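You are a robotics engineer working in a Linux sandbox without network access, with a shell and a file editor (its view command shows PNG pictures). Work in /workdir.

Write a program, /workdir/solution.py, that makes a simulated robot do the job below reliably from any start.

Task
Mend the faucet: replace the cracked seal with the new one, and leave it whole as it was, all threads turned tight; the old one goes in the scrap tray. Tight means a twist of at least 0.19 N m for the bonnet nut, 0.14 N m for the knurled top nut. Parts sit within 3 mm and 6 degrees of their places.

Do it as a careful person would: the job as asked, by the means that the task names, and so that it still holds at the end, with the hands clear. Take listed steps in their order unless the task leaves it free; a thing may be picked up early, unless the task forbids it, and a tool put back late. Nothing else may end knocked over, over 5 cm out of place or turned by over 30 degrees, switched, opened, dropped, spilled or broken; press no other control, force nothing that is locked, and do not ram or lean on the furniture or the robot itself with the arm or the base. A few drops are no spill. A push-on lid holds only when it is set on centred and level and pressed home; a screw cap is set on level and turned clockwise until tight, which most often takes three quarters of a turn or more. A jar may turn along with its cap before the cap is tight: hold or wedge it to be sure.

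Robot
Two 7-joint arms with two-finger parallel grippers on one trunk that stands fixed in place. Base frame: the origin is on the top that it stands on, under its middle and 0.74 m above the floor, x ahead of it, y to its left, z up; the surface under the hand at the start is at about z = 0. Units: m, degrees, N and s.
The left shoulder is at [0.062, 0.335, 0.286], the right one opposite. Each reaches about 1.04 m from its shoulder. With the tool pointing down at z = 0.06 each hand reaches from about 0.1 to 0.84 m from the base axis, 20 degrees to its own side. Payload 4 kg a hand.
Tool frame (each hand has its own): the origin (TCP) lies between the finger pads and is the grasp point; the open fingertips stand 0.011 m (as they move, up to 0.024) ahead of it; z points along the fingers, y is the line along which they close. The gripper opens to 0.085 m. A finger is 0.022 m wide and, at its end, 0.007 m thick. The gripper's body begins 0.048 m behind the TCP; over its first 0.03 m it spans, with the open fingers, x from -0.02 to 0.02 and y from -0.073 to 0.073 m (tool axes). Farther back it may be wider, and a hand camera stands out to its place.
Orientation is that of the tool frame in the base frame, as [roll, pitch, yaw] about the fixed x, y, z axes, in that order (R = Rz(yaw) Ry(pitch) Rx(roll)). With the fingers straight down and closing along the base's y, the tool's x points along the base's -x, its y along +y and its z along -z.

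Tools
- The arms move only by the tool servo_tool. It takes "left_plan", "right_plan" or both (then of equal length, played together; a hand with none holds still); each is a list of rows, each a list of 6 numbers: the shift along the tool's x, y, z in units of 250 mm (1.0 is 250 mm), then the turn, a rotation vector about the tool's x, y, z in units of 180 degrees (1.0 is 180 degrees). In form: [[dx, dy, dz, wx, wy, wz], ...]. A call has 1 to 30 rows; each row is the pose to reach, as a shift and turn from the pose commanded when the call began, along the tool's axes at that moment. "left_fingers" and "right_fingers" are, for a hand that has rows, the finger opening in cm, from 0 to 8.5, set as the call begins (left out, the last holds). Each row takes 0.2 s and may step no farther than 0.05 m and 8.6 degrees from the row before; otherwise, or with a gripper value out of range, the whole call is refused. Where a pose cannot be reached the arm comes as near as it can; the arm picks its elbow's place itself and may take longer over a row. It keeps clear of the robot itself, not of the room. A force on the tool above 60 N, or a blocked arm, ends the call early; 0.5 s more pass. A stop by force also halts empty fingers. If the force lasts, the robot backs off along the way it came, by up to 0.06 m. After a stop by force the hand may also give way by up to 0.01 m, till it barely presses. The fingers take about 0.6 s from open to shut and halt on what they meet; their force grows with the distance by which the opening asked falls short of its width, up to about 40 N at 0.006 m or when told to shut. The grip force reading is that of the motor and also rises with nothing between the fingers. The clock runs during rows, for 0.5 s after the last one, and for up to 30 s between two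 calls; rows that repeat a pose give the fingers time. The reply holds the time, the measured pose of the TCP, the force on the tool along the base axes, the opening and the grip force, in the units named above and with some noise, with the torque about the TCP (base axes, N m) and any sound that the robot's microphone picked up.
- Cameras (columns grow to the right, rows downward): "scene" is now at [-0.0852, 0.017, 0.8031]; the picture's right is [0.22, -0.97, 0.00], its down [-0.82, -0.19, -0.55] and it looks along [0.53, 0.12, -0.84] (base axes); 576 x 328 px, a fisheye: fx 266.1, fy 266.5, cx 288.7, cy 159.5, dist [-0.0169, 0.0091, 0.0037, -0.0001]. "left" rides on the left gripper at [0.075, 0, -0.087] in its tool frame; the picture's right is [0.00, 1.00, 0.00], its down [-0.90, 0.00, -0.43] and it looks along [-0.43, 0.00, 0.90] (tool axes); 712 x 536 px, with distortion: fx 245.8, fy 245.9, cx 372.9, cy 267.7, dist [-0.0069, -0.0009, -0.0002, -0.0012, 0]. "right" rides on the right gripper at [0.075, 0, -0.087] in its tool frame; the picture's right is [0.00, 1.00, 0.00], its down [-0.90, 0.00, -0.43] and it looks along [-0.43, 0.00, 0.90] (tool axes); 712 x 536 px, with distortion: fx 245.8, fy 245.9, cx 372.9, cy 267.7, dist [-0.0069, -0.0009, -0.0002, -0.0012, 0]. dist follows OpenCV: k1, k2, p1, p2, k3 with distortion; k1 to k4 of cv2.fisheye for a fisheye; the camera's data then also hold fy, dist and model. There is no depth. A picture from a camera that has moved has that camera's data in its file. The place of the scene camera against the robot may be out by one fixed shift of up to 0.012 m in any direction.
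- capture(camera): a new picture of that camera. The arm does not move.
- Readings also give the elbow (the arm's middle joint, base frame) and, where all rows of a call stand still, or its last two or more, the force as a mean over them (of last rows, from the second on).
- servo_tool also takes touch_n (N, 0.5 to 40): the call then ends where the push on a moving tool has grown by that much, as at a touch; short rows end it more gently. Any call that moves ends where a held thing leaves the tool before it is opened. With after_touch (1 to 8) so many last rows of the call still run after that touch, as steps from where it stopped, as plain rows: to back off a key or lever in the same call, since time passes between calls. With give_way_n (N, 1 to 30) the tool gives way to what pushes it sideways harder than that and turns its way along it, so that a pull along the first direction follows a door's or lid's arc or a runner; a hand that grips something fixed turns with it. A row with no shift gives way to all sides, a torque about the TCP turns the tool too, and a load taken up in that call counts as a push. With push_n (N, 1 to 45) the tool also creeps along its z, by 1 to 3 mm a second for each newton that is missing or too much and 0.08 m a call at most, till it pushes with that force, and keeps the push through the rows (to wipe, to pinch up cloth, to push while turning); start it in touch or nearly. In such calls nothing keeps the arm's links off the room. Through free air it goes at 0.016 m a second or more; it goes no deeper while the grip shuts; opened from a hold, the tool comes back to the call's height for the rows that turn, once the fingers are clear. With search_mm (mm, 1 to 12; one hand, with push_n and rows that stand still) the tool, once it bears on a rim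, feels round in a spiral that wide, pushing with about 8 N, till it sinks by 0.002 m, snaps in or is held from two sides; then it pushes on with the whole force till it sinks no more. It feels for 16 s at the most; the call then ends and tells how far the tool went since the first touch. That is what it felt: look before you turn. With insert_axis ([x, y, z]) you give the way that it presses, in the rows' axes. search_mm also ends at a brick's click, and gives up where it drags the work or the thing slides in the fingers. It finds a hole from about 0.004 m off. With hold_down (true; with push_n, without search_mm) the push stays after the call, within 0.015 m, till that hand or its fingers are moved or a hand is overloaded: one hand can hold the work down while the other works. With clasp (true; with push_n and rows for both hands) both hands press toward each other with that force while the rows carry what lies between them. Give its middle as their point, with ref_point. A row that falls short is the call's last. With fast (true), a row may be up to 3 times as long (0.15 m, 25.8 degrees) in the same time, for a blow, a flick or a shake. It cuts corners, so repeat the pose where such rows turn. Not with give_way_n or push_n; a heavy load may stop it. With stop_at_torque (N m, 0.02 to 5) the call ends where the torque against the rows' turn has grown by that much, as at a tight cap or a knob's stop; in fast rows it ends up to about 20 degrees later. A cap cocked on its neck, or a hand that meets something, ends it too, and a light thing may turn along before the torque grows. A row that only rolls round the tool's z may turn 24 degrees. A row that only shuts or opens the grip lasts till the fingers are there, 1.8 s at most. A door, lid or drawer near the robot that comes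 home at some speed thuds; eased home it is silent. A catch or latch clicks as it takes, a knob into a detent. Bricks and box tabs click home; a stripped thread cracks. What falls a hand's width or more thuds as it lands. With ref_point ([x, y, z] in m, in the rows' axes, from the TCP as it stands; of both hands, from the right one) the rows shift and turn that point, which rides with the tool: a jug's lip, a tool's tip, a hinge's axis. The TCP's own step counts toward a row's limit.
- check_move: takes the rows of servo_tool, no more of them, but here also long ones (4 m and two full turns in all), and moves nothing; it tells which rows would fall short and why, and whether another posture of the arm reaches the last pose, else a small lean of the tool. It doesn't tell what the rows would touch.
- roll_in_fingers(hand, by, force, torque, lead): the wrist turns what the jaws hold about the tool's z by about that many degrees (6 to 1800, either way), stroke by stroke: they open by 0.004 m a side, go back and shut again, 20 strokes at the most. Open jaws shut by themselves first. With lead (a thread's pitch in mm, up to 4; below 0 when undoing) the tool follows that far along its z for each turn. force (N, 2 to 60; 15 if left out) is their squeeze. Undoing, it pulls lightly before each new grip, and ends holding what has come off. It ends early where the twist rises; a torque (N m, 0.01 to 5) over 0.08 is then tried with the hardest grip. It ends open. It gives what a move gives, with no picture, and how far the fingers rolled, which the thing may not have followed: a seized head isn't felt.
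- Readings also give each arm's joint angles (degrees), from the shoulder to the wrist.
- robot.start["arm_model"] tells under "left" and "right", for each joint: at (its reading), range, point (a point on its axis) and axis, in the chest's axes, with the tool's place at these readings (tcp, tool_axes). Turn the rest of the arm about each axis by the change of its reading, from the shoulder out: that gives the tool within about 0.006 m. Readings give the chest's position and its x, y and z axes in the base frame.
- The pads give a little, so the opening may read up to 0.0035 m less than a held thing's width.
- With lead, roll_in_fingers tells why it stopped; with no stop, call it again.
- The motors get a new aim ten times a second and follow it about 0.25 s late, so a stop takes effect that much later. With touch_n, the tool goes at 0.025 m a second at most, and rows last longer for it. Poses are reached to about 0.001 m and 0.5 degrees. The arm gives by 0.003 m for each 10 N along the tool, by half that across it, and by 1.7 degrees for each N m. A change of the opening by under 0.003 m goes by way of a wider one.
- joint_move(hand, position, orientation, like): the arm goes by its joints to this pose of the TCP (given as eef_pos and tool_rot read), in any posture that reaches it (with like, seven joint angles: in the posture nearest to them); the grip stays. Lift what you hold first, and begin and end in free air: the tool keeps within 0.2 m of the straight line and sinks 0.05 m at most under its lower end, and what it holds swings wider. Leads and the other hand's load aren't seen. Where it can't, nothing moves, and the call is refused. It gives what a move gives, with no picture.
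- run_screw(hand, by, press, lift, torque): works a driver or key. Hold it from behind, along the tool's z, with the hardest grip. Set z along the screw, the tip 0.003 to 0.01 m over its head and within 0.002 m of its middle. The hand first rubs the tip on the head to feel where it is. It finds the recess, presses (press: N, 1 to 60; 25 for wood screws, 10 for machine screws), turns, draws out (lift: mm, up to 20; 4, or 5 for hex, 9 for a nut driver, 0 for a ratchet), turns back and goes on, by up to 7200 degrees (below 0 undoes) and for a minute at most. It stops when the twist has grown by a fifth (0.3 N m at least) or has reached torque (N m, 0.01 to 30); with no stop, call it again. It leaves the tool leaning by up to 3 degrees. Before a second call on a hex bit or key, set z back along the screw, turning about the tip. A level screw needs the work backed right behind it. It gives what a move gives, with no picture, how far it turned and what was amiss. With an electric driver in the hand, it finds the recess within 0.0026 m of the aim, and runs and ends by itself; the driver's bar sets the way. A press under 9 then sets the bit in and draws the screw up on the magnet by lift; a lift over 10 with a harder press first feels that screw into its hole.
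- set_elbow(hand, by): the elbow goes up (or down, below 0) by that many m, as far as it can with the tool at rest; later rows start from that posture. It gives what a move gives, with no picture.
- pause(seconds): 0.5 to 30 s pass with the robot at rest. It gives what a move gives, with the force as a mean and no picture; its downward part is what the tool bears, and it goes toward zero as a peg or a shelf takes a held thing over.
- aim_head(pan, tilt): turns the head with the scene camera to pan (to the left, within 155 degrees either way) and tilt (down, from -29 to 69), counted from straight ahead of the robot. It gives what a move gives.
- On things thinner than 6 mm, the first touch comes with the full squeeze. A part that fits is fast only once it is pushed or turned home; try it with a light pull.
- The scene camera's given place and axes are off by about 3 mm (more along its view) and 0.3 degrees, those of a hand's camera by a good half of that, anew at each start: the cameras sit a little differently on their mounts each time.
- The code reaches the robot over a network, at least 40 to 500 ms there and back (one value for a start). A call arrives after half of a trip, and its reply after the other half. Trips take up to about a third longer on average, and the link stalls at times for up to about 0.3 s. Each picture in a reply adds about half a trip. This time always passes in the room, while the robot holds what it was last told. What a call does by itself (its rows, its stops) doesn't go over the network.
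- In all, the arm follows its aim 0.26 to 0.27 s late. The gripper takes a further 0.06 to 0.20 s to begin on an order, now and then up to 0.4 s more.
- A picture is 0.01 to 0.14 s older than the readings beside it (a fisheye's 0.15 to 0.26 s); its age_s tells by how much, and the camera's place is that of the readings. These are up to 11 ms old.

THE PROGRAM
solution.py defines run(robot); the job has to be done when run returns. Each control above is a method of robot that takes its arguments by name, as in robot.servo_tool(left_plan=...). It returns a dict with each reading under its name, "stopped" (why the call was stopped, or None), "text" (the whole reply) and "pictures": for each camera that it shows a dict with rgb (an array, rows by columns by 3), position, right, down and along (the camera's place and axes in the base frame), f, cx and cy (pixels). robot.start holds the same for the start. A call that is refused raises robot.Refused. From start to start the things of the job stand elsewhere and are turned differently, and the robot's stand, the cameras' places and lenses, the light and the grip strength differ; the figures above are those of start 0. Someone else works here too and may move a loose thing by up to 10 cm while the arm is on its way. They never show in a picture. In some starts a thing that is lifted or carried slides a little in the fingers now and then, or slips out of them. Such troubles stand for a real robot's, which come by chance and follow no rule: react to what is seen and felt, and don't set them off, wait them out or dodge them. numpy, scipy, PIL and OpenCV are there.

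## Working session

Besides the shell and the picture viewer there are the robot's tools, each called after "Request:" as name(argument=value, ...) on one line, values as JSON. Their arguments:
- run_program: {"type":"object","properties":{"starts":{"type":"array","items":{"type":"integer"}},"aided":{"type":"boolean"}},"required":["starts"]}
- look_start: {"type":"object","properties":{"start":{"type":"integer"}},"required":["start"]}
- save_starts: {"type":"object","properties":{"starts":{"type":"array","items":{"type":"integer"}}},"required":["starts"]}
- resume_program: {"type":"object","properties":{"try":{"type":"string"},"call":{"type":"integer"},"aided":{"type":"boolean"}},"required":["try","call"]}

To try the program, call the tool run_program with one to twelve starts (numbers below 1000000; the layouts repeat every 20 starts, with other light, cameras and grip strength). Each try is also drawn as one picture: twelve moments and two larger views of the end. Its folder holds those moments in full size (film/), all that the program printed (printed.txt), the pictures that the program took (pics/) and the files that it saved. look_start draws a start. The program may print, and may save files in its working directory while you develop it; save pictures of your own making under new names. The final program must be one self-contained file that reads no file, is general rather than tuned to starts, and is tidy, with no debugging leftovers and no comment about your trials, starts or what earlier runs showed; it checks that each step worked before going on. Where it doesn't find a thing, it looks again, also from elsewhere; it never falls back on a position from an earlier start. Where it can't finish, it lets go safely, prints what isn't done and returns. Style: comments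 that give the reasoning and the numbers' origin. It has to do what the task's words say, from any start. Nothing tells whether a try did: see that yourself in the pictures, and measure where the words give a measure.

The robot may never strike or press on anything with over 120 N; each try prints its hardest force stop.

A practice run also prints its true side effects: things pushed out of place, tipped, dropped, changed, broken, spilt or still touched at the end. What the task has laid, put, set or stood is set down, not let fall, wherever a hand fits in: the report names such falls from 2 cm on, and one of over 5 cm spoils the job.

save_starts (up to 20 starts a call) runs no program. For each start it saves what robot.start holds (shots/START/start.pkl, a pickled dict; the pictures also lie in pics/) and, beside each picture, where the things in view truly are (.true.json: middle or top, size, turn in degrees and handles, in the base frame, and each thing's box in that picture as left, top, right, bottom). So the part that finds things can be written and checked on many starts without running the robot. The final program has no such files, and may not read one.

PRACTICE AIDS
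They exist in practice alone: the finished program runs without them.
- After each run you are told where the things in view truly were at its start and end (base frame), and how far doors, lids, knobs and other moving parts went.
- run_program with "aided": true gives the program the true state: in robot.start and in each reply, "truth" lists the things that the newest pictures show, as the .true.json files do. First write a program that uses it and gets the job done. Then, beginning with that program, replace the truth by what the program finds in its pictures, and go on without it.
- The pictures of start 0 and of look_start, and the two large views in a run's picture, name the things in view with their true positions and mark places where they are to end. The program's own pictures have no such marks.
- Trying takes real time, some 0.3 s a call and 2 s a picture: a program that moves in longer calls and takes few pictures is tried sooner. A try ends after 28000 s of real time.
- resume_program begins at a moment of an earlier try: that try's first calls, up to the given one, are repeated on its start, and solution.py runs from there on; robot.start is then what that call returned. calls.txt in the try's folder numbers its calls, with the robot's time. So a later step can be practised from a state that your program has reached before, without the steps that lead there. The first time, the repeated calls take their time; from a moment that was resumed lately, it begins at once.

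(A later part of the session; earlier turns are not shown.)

```bash
cd /workdir; ls; wc -l src/*; diff <(head -c 1500 /tmp/f1.txt) <(head -c 1500 /tmp/f1_old.txt) | head -20
```

```text
__pycache__
dev
old
pics
runs
shots
solution.py
src
start0
  312 src/a_core.py
  203 src/b_see.py
  299 src/c_bench.py
  171 src/d_eyes.py
  296 src/e_hand.py
  304 src/f_job.py
 1585 total
1,11c1,11
< 0: top n [60, 90] 0; lever [0, 90] 0; dome [105, -105] 0; bonne [135, 75] 0; glide [90, 150] 38; crack [-271, 1] 38; <spout back 1.3 g0> The faucet has its new seal and is whole again; the cracked seal lies in the tray.
<   -> sim 657 cpu 9 calls 294 checks 48 []
< 1: top n [90, -90] 0; lever [150, -60] 0; dome [90, -165] 0; bonne [210, 30] 0; glide [225, -60] 38; crack [-270, 3] 38; <spout back 1.3 g0> The faucet has its new seal and is whole again; the cracked seal lies in the tray.
<   -> sim 665 cpu 8 calls 294 checks 46 []
< 2: top n [-165, -90] 0; <lever back 0.0 g1> lever [-60, -195] 0; dome [-195, -150] 0; bonne [0, -240] 0; glide [-120, -255] 38; <spout back 0.0 g1> crack [-271, 1] 38; <spout back 2.9 g1> <lever back 0.0 g1> The faucet has its new seal and is whole again; the cracked seal lies in the tray.
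<   -> sim 649 cpu 11 calls 293 checks 47 []
< 3: top n [90, -90] 0; lever [150, -60] 0; dome [90, -165] 0; bonne [225, 0] 0; glide [165, -195] 38; crack [240, -90] 38; <crack back 0.0 g4> crack [-271, 2] 45; <spout back 6.2 g0> The faucet has its new seal and is whole again; the cracked seal lies in the tray.
<   -> sim 692 cpu 8 calls 308 checks 45 []
< 4: top n [90, -90] 0; lever [150, -90] 0; dome [90, -165] 0; bonne [225, -60] 0; glide [-45, -225] 38; crack [-271, 1] 38; <spout back 1.3 g0> The faucet has its new seal and is whole again; the cracked seal lies in the tray.
<   -> sim 651 cpu 8 calls 293 checks 46 []
< 5: top n [90, -90] 0; lever [135, 60] 0; dome [90, -165] 0; bon
\ No newline at end of file
---
> 0: top n [60, 90] 0; lever [0, 90] 0; dome [105, -105] 0; bonne [135, 75] 0; glide [90, 150] 38; crack [-271, 1] 38; <spout back 2.2 g0> The faucet has its new seal and is whole again; the cracked seal lies in the tray.
>   -> sim 652 cpu 11 calls 294 checks 48 []
> 1: top n [90, -90] 0; lever [150, -60] 0; dome [90, -165] 0; bonne [210, 30] 0; glide [225, -60] 38; crack [-270, 3] 38; <spout back 2.2 g0> The faucet has its new seal and is whole again; the cracked seal lies in the tray.
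>   -> sim 663 cpu 8 calls 293 checks 46 []
> 2: top n [-165, -90] 0; <lever back 0.0 g1> lever [-60, -195] 0; dome [-195, -150] 0; bonne [0, -240] 0; glide [-120, -255] 38; <spout back 0.0 g1> crack [-271, 1] 38; <spout back 3.3 g1> <lever back 0.0 g1> The faucet has its new seal and is whole again; the cracked seal lies in the tray.
>   -> sim 651 cpu 10 calls 293 checks 47 []
```

```bash
cd /workdir; cat src/a_core.py src/b_see.py
```

```text
"""Mend the faucet: take it apart, swap the cracked seal for the new one, build it up again.

The left hand does the work. Things are found by fitting their shapes to pictures; the close fits
and the threads go by touch. A part that slips or is moved is looked for and fetched again.
"""
import copy
import itertools
from contextlib import suppress
from dataclasses import dataclass
from functools import cache, cached_property

import cv2
import numpy as np
from scipy import ndimage
from scipy.spatial.transform import Rotation

UP = np.array([0.0, 0.0, 1.0])


class Mishap(Exception):
    """A step has gone wrong, and may work when it is tried again."""


class Trouble(Exception):
    """Something that the program cannot put right."""


# ---------------------------------------------------------------- geometry
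# A pose is a pair: a position and a rotation matrix. Angles are in degrees.

def expm(w):
    return Rotation.from_rotvec(w, degrees=True).as_matrix()


def logm(R):
    return Rotation.from_matrix(R).as_rotvec(degrees=True)


def rot_x(angle):
    return expm([angle, 0, 0])


def rot_y(angle):
    return expm([0, angle, 0])


def rot_z(angle):
    return expm([0, 0, angle])


def compose(a, b):
    return a[0] + a[1] @ b[0], a[1] @ b[1]


def inverse(pose):
    return -pose[1].T @ pose[0], pose[1].T


def placed(points, pose):
    return pose[0] + points @ pose[1].T


def unit(v):
    return v / (np.linalg.norm(v, axis=-1, keepdims=True) + 1e-12)


def wrap(angle):
    return (angle + 180) % 360 - 180


def bearing(v):
    return np.degrees(np.arctan2(v[1], v[0]))


def slant(v):
    """The angle between a unit vector and straight up."""
    return np.degrees(np.arccos(np.clip(v[2], -1, 1)))


def apart(a, b):
    """The distance as seen from above."""
    return np.linalg.norm(a[..., :2] - b[..., :2], axis=-1)


def at_height(p, z):
    return np.array([p[0], p[1], z])


def grid(centre, reach, step):
    ticks = np.arange(-reach, reach + step / 2, step)
    return centre + np.stack([*np.meshgrid(ticks, ticks), np.zeros((len(ticks),) * 2)], -1)


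def corners(*sides):
    return np.array(list(itertools.product(*sides)))


def pointing(yaw, tilt=0.0):
    """Tool axes for fingers that point down. The hand's camera looks along `yaw`.
    A tilt swings the fingers toward that yaw and so lowers the camera; below 0 it raises it."""
    return rot_z(yaw) @ rot_y(-tilt) @ np.diag([-1.0, 1.0, -1.0])


def yaw_of(R):
    return np.degrees(np.arctan2(-R[0, 1], R[1, 1]))


def way_out(R):
    """The way in which open fingers leave a part: as steeply up as the plane of the pads allows."""
    return unit(UP - R[2, 1] * R[:, 1])


def straight(start, p, R=None, step=0.045):
    """Poses in even steps, each within a row's limits (0.05 m, 8.6 degrees)."""
    p0, R0 = start
    R = R0 if R is None else R
    turn = wrap(yaw_of(R) - yaw_of(R0))
    lean = logm(R0.T @ rot_z(-turn) @ R)
    n = int(max(1, np.ceil(np.linalg.norm(p - p0) / step), np.ceil((abs(turn) + np.linalg.norm(lean)) / 8.3)))
    return [(p0 + (p - p0) * t, rot_z(turn * t) @ R0 @ expm(lean * t)) for t in np.arange(1, n + 1) / n]


def rolled(start, angle, step=23.5):
    """Poses that only roll about the tool's z; such a row may turn 24 degrees."""
    n = int(max(1, np.ceil(abs(angle) / step)))
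    return [(start[0], start[1] @ rot_z(angle * t)) for t in np.arange(1, n + 1) / n]


# ---------------------------------------------------------------- the arm

# Each move ends about 0.5 mm and 0.15 degrees (one sigma) off its aim.
WOBBLE = np.diag([0.0005 ** 2] * 3 + [0.15 ** 2] * 3)
WRIST_BEHIND = 0.31           # from the TCP, in the arm's model
WRIST_REACH = (0.26, 0.705)   # from the shoulder, with the elbow well inside its range
WRIST_ROLL = 165              # either way; any farther, and the arm swings its elbow to make up for it
HIGH = 0.36                   # TCP height at which the hand clears all that stands on the table
CARRY = 0.19                  # TCP height at which the hand and a small part clear the faucet's top (0.137)


def tip_ahead(width):
    """How far the fingertips stand ahead of the TCP. They ride on links of 57 mm,
    which gives the stated 11 mm when open and 24 mm when nearly shut."""
    return np.sqrt(0.0571 ** 2 - (width / 2 - 0.005) ** 2) - 0.0321


@cache
def hand_points(opening, width):
    """Points all over a hand that shuts from `opening` to `width`, in the tool frame, from its stated measures."""
    half, points = opening / 2, []
    boxes = [(0.009, (-0.011, 0.011), (half, half + 0.007), (-0.02, tip_ahead(width))),   # pad
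             (0.012, (-0.018, 0.018), (half, half + 0.03), (-0.048, -0.022)),             # its links
             (0.009, (-0.022, 0.022), (0, 0.073), (-0.055, -0.048)),                      # palm
             (0.015, (0.045, 0.105), (0, 0.045), (-0.12, -0.075)),                        # camera
             (0.025, (-0.045, 0.045), (0, 0.055), (-0.3, -0.085))]                        # wrist
    for step, *box in boxes:
        points.append(corners(*[np.linspace(low, high, int(np.ceil((high - low) / step)) + 1) for low, high in box]))
    points = np.vstack(points)
    return np.vstack([points, points * [1, -1, 1]])


def hand_outlines(width):
    """The convex pieces of the hand that its own camera sees, in the tool frame."""
    half, tip = width / 2, tip_ahead(width)
    pad = np.vstack([corners((-0.012, 0.012), (half, half + 0.009), (tip - 0.04, tip + 0.001)),
                     corners((-0.012, 0.012), [half + 0.022], [tip - 0.022])])
    links = np.vstack([corners((-0.02, 0.02), (half - 0.002, half + 0.026), [tip - 0.038]),
                       corners((-0.02, 0.02), (0.005, 0.07), [-0.065])])
    palm = corners((-0.025, 0.025), (-0.045, 0.045), (-0.065, -0.049))
    return [palm, pad, links, pad * [1, -1, 1], links * [1, -1, 1]]


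class Arm:
    """Moves one hand to poses given in the base frame.

    servo_tool counts rows from the commanded pose, which is not reported. It is carried
    along here as `aim`, and a Kalman filter ties it to the readings whenever the hand is free.
    """

    def __init__(self, robot, side):
        self.robot, self.side = robot, side
        start = robot.start
        self.shoulder = start["chest position"] + np.array(start["chest axes"]).T @ start["arm_model"][side]["point"][1]
        self.note(start)
        self.aim, self.doubt = (self.pos, self.rot), WOBBLE.copy()
        self.hold = None

    def note(self, reply):
        def reading(name):
            return np.array(reply[f"{self.side}_{name}"], float)
        self.pos, self.force, self.torque = reading("eef_pos"), reading("wrist_force"), reading("torque")
        self.rot = Rotation.from_euler("xyz", reading("tool_rot"), degrees=True).as_matrix()
        self.width, self.time = float(reading("width")), reply["time_s"]
        self.last_joint = reading("joint angles")[6] * np.sign(self.shoulder[1])  # the right arm reads mirrored

    def rows(self, poses):
        p0, R0 = self.aim
        return np.array([[*R0.T @ (p - p0) / 0.25, *logm(R0.T @ R) / 180] for p, R in poses])

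    def follow_aim(self, poses, stop, bound):
        """Works out the commanded pose after a call."""
        p, R = poses[-1]
        shift = p - self.aim[0]
        if stop and "row's line" in stop and np.linalg.norm(shift) > 1e-4:
            # After a touch the command stays on the path, as far along as the tool got.
            along = unit(shift)
            p, R = min(poses, key=lambda pose: np.linalg.norm(pose[0] - self.pos))
            p = p + along * ((self.pos - p) @ along)
            self.doubt[:3, :3] += np.outer(along, along) * 0.001 ** 2
        elif stop:
            p, R, self.doubt = self.pos, self.rot, WOBBLE.copy()
        else:
            spread = np.eye(6)
            spread[:3, 3:] = -np.cross(np.eye(3), np.radians(shift))
            self.doubt = spread @ self.doubt @ spread.T + WOBBLE * (0.02 + np.linalg.norm(shift))
            if not bound and np.linalg.norm(self.force) < 3.2:  # the spout weighs 2 N
                error = np.r_[self.pos - p, logm(self.rot @ R.T)]
                if np.linalg.norm(error[:3]) > 0.003 or np.linalg.norm(error[3:]) > 1:
                    self.doubt += 4 * np.diag(error ** 2)
                gain = self.doubt @ np.linalg.inv(self.doubt + WOBBLE)
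                fix, self.doubt = gain @ error, self.doubt - gain @ self.doubt
                p, R = p + fix[:3], expm(fix[3:]) @ R
        self.aim = (p, R)

    def play(self, poses, fingers=None, rest=1, bound=False, **guards):
        """Runs the poses, then `rest` still rows, and says whether one of the guards ended them early.
        `bound` says that the hand holds something fixed, which pulls it off its aim."""
        poses = poses + poses[-1:] * rest
        poses, later = poses[:30], poses[30:]
        opening = {} if fingers is None else {f"{self.side}_fingers": round(100 * fingers, 2)}
        reply = self.robot.servo_tool(**{f"{self.side}_plan": self.rows(poses).tolist()}, **opening, **guards)
        self.note(reply)
        stop = reply["stopped"] or ("the pose is out of reach" if "out of reach" in reply["text"] else "")
        self.follow_aim(poses, stop, bound or bool(later))
        if self.hold and self.width < self.hold.width - 0.004:
            self.hold.part.lose(self.pos, fell=True)
            self.hold = None
            raise Mishap("it has slipped out of the fingers")
        if stop and not guards or "left the tool" in stop:
            raise Mishap(stop)
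        return bool(stop) or bool(later) and self.play(later, None, 0, bound, **guards)

    def move(self, p, R=None, step=0.045, **options):
        return self.play(straight(self.aim, p, R, step), **options)

    def rise(self, z, **options):
        return self.move(at_height(self.aim[0], z), **options)

    def grip(self, opening):
        self.play([self.aim], opening, rest=0, bound=True)

    def winding_at(self, p, R):
        """How far the wrist is rolled from its middle in this pose; with the elbow up, its last joint's angle."""
        return wrap(180 - yaw_of(R) + bearing(p - self.shoulder))

    def winding(self):
        return self.last_joint + wrap(self.winding_at(*self.aim) - self.last_joint)

    def yaw_for(self, p, winding):
        return 180 + bearing(p - self.shoulder) - winding

    def drawn_in(self, p, fingers=-UP):
        """The point nearest to p, at its height, where the hand can stand with its fingers pointing this way."""
        wrist = p - WRIST_BEHIND * fingers - self.shoulder
        outward = at_height(wrist, 0)
        least, most = np.sqrt(np.maximum(0, np.square(WRIST_REACH) - wrist[2] ** 2)) + [0.001, -0.001]
        return p - outward + unit(outward) * np.clip(np.linalg.norm(outward), least, most)

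    def route(self, p, R):
        """Poses that lead from carrying height to this one. For a large turn the hand stands upright,
        swings along with the arm, and rolls at the goal, the way round that keeps the wrist within its range."""
        start = p0, R0 = at_height(self.aim[0], max(self.aim[0][2], CARRY)), self.aim[1]
        turn = wrap(yaw_of(R) - yaw_of(R0))
        swing = wrap(bearing(p - self.shoulder) - bearing(p0 - self.shoulder))
        lean = max(slant(-R0[:, 2]), slant(-R[:, 2]))
        if abs(self.winding() + swing - turn) < 180 and abs(turn) < (100 if lean < 30 else 45):
            return straight(start, p, R)
        poses = straight(start, self.drawn_in(p0), pointing(yaw_of(R0)))
        poses += straight(poses[-1], self.drawn_in(p), pointing(yaw_of(R0) + swing))
        poses += rolled(poses[-1], self.winding_at(p, R) - self.winding())
        return poses + straight(poses[-1], p, R)

    def spans(self, p, R):
        """A quick guess whether the arm gets to this pose, and to the one at carrying height over it."""
        above = at_height(p, max(p[2], CARRY))
        spans = [np.linalg.norm(q - WRIST_BEHIND * R[:, 2] - self.shoulder) for q in (above, p)]
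        return WRIST_REACH[0] < min(spans) and max(spans) < WRIST_REACH[1] and abs(self.winding_at(p, R)) < WRIST_ROLL

    def reaches(self, p, R):
        above = at_height(p, max(p[2], CARRY))
        rows = self.rows(self.route(above, R)[::3][:28] + [(above, R), (p, R)])
        for before, turn in zip(rows[:, 3:], rows[1:, 3:]):
            # check_move takes a rotation vector as it stands, so one that passes 180 degrees has to go on growing.
            turn[:] = min(turn, turn - 2 * unit(turn), key=lambda w: np.linalg.norm(w - before))
        return "fall short" not in self.robot.check_move(**{f"{self.side}_plan": rows.tolist()})["text"]

    def travel(self, p, R, **options):
        if self.aim[0][2] < CARRY - 0.003:
            self.rise(CARRY)
        self.play(self.route(p, R), **options)

    def relax(self):
        """Stands the hand upright, high over the table, and leads the joints to their plainest posture: elbow up,
        nothing twisted. Left to itself, the shoulder may have wound up to its stop while the wrist rolled to and fro."""
        p = self.drawn_in(at_height(self.aim[0], max(self.aim[0][2], HIGH)))
        R = pointing(self.yaw_for(p, 0))
        for move, *goal in ((self.rise, p[2]), (self.travel, p, R)):
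            with suppress(Mishap):  # a leaning or wound-up arm goes as far as it can
                move(*goal)
        plain = [-np.sign(self.shoulder[1]) * bearing(p - self.shoulder), 20, 0, 80, 0, 80, 0]
        angles = Rotation.from_matrix(R).as_euler("xyz", degrees=True)
        self.note(self.robot.joint_move(hand=self.side, position=p.tolist(), orientation=angles.tolist(), like=plain))
        self.aim, self.doubt = (self.pos, self.rot), WOBBLE.copy()


# ---------------------------------------------------------------- pictures

# Colours as (log red/green, log blue/green), counted from the table's: that cancels light and colour cast.
TINTS = {"table": (0, 0), "wood": (0.38, -0.19), "red": (0.95, -0.05), "yellow": (0.28, -0.66),
         "blue": (-0.22, 0.62), "grey": (0.14, 0.15)}
# Greys are told apart by their brightness, as the log of its ratio to the table's.
SHADES = {"light": (-0.35, 9), "dark": (-9, 0.1)}


def sample(image, pixels):
    """The image's values at these (column, row) pairs, interpolated; 0 outside."""
    flat = pixels.reshape(-1, 2)
    padded = np.zeros((len(flat) // 1024 + 1, 1024, 2), np.float32)
    padded.reshape(-1, 2)[:len(flat)] = flat
    values = cv2.remap(image, padded, None, cv2.INTER_LINEAR).reshape(-1, *image.shape[2:])
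    return values[:len(flat)].reshape(pixels.shape[:-1] + image.shape[2:])


class Picture:
    """A picture, its camera, and how much each pixel looks like each material."""

    def __init__(self, shot, ground, hidden=()):
        """`ground` are points of which a good part lie on the bare table; `hidden` are outlines to leave out."""
        self.position = np.array(shot["position"])
        self.axes = np.array([shot["right"], shot["down"], shot["along"]])
        self.focal = np.array([shot["f"], shot["fy"]])
        self.centre = np.array([shot["cx"], shot["cy"]]) - 0.5  # counted from the first pixel's middle, not its corner
        self.lens, self.fisheye = np.array(shot["dist"]), shot["model"] == "fisheye"
        self.usable = np.ones(shot["rgb"].shape[:2], np.float32)
        self.usable = self.without(hidden).usable
        # The 6 grey levels keep the noise of dark pixels from showing as colour.
        red, green, blue = np.log(cv2.GaussianBlur(shot["rgb"].astype(np.float32), (0, 0), 0.6) + 6).transpose(2, 0, 1)
        self.colour = np.dstack([red - green, blue - green, green])
        self.colour -= self.table_colour(ground)
        distances = np.array([np.hypot(self.colour[..., 0] - u, self.colour[..., 1] - v) for u, v in TINTS.values()])
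        odds = np.exp((distances.min(0) - distances) / 0.04)
        self.looks = dict(zip(TINTS, odds / odds.sum(0)))
        for name, (low, high) in SHADES.items():
            inside = np.minimum(self.colour[..., 2] - low, high - self.colour[..., 2])
            self.looks[name] = self.looks["grey"] * np.clip(inside / 0.3 + 0.5, 0, 1)

    def table_colour(self, ground):
        """The table is the greenest thing in the room."""
        seen = self.at(self.colour, ground)[self.shows(ground)]
        if not len(seen):
            raise Mishap("the picture shows no table")
        greenness = -seen[:, :2].sum(1)
        first = np.median(seen[greenness >= np.percentile(greenness, 75)], 0)
        off = np.linalg.norm((seen - first)[:, :2], axis=1)
        return np.median(seen[off <= off.min() + 0.08], 0)

    def project(self, points):
        x, y, z = np.moveaxis((points - self.position) @ self.axes.T, -1, 0)
        x, y, k = x / np.maximum(z, 0.01), y / np.maximum(z, 0.01), self.lens
        if self.fisheye:
            angle = np.arctan(np.hypot(x, y) + 1e-9)
            scale = angle * np.polyval([*k[::-1], 1], angle ** 2) / np.tan(angle)
            return np.stack([x * scale, y * scale], -1) * self.focal + self.centre
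        r2 = np.minimum(x * x + y * y, 5)  # beyond the picture's corners the polynomial would fold back
        scale = 1 + r2 * (k[0] + r2 * (k[1] + r2 * k[4])) + 2 * (k[2] * y + k[3] * x)
        return np.stack([x * scale + k[3] * r2, y * scale + k[2] * r2], -1) * self.focal + self.centre

    def at(self, image, points):
        return sample(image, self.project(points))

    def shows(self, points):
        return self.at(self.usable, points) > 0.99

    def shows_bare(self, points):
        """The table's tint varies by 0.03 from place to place, and shadows only darken it."""
        colour = self.at(self.colour, points)
        return self.shows(points) & (np.hypot(colour[..., 0], colour[..., 1]) < 0.085) & (colour[..., 2] < 0.5)

    def without(self, outlines):
        """This picture, less what lies within the convex outline of each set of points, and a pixel round it."""
        rest = copy.copy(self)
        rest.usable = self.usable.copy()
        for points in outlines:
            if ((points - self.position) @ self.axes[2]).min() > 0.005:
                hull = cv2.convexHull(self.project(points).round().astype(np.int32))
                cv2.polylines(cv2.fillConvexPoly(rest.usable, hull, 0), [hull], True, 0, 2)
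        return rest


# ---------------------------------------------------------------- shapes, and where they fit a picture
# A mesh is a stack of rings of points, in m; the functions that make them take mm.

def lathe(profile, facets=24):
    """A turned part from its (radius, height), counted anticlockwise round its section."""
    angles = (np.arange(facets) + 0.5) * 2 * np.pi / facets
    return np.array([[(r * np.cos(a), r * np.sin(a), z) for a in angles] for r, z in profile]) / 1000


def sleeve(outer, inner, height):
    return lathe([(inner, 0), (outer, 0), (outer, height), (inner, height), (inner, 0), (outer, 0)])


def block(length, width, height):
    return lathe([(0, 0), (1, 0), (1, height), (0, height)], 4) * [length / 2 ** 0.5, width / 2 ** 0.5, 1]


def pipe(path, radius):
    """A pipe along these (x, z), shut at its far end."""
    path = np.array([(x, 0, z) for x, z in path]) / 1000
    circle = lathe([(radius, 0)], 12)[0]
    rings = [p + np.outer(circle[:, 0], np.cross([0, 1, 0], along)) + circle * [0, 1, 0]
             for p, along in zip(path, unit(np.gradient(path, axis=0)))]
    return np.array(rings + [np.tile(path[-1], (len(circle), 1))])


@dataclass
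class Mark:
    """A spot on a part's top (side 1) or underside (-1), which tells the two apart:
    it is darker or less green than the points beside it or, if `dark` is False, it is not."""
    side: int
    spot: tuple
    beside: np.ndarray
    dark: bool = True

    def match(self, picture, feet, turns):
        """For each pose: up to 1 if the picture shows a dark spot where it should, down to -1 if it differs."""
        points = feet[:, None] + np.einsum("nij,kj->nki", turns, np.vstack([np.divide(self.spot, 1000), self.beside]))
        brightness = picture.at(picture.colour, points) @ [-1, -1, 1]
        darkness = np.clip((brightness[:, 1:].min(1) - brightness[:, 0]) / 0.5, 0, 1)
        in_view = picture.shows(points).all(1) & (self.side * (unit(picture.position - feet) * turns[:, :, 2]).sum(1) > 0.6)
        return in_view * (2 * darkness - 1 if self.dark else -darkness)


def bore(side, z, radius, dark=True):
    return Mark(side, (0, 0, z), lathe([(radius, z)], 6)[0], dark)


class Shape:
    """A thing's look and marks, and points on the edges of its meshes with the normals of the faces that meet there."""

    def __init__(self, look, *meshes, marks=()):
        edges, rows = [], []
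        for rings in meshes:
            turned = np.roll(rings, -1, 1)
            faces = unit(np.cross(turned[1:] - rings[:-1], rings[1:] - turned[:-1]))
            edges.append(np.stack([rings[:-1], rings[1:], faces, np.roll(faces, 1, 1)], 2).reshape(-1, 4, 3))
            edges.append(np.stack([rings[1:-1], turned[1:-1], faces[:-1], faces[1:]], 2).reshape(-1, 4, 3))
        for a, b, one, other in np.vstack(edges):
            n = int(np.ceil(np.linalg.norm(b - a) / 0.007))
            if one @ other < 0.999:
                rows += [(a + (b - a) * (k + 0.5) / n, (b - a) / n, one, other) for k in range(n)]
        self.points, self.runs, self.one, self.other = np.moveaxis(np.array(rows), 1, 0)
        self.look, self.marks, self.middle = look, marks, self.points.mean(0)
        self.slices = [pair.reshape(-1, 3) for rings in meshes for pair in np.stack([rings[:-1], rings[1:]], 1)]
        self.sharp = (self.one * self.other).sum(1) < 0.8

    def match(self, picture, feet, turns, span):
        """For each pose: (agreement, length), summed over its outline and over the sharp edges within it.

        Pixels `span` to either side of an edge should differ, and along the outline the inner one
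        should have the thing's look and the outer one not. Each of the two counts up to 1.
        Hidden edges count as blank for a sixth of their length, so that a mere glimpse cannot score high.
        """
        eyes = np.einsum("nij,ni->nj", turns, picture.position - feet)
        faced = [eyes @ normals.T > (normals * self.points).sum(1) for normals in (self.one, self.other)]
        pose, edge = np.nonzero((faced[0] != faced[1]) | (faced[0] & self.sharp))
        outline = faced[0][pose, edge] != faced[1][pose, edge]
        sight = eyes[pose] - self.points[edge]
        across = np.cross(self.runs[edge], unit(sight))
        length = np.linalg.norm(across, axis=1)
        outward = np.sign((across * (self.one + self.other)[edge]).sum(1))
        across *= (outward * span * np.linalg.norm(sight, axis=1) / picture.focal[0] / (length + 1e-9))[:, None]
        sides = np.stack([self.points[edge] - across, self.points[edge] + across])
        pixels = picture.project(feet[pose] + np.einsum("nij,snj->sni", turns[pose], sides))
        colours, looks = sample(picture.colour, pixels), sample(picture.looks[self.look], pixels)
        contrast = np.linalg.norm((colours[0] - colours[1]) * [2, 2, 1], axis=1)
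        agreement = contrast / (contrast + 0.3) + outline * (looks[0] - looks[1])
        shown = sample(picture.usable, pixels).min(0) > 0.99
        sums = [np.bincount(2 * pose + outline, length * each, 2 * len(feet)) for each in (agreement * shown, np.maximum(shown, 1 / 6))]
        return np.reshape(sums, (2, -1, 2))

    def scores(self, pictures, feet, turns, span):
        """Inner edges are fainter than the outline, so they get a mean of their own; else a pose would gain by hiding them."""
        found = []
        for k in range(0, len(feet), 500):
            poses = feet[k:k + 500], turns[k:k + 500]
            agreement, length = np.mean([self.match(p, *poses, span) for p in pictures], 0)
            marks = sum(mark.match(p, *poses) for mark in self.marks for p in pictures) / len(pictures)
            found.append(agreement / (length + 0.002) @ [0.4, 0.6] + 0.12 * marks)
        return np.concatenate(found)

    def fit(self, pictures, poses, spread, spans=(4, 4, 2.5, 2.5, 1.5, 1.5, 1, 1, 1, 1)):
        """(score, pose) of the best fit near these poses, by a random search that narrows from round to round.
        `spread` is its first width along and about the base's axes."""
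        random = np.random.default_rng(0)
        feet, turns = np.reshape(poses[0], (-1, 3)), np.reshape(poses[1], (-1, 3, 3))
        for k, span in enumerate(spans):
            best = np.argsort(-self.scores(pictures, feet, turns, span))[:max(32 >> k // 2, 3)]
            chosen = np.resize(best, 256)
            steps = random.normal(size=(256, 6)) * spread * 0.72 ** k
            steps[:len(best)] = 0
            middles = feet[chosen] + turns[chosen] @ self.middle + steps[:, :3]
            turns = expm(steps[:, 3:]) @ turns[chosen]
            feet = middles - turns @ self.middle
        scores = self.scores(pictures, feet, turns, spans[-1])
        return scores.max(), (feet[scores.argmax()], turns[scores.argmax()])
```

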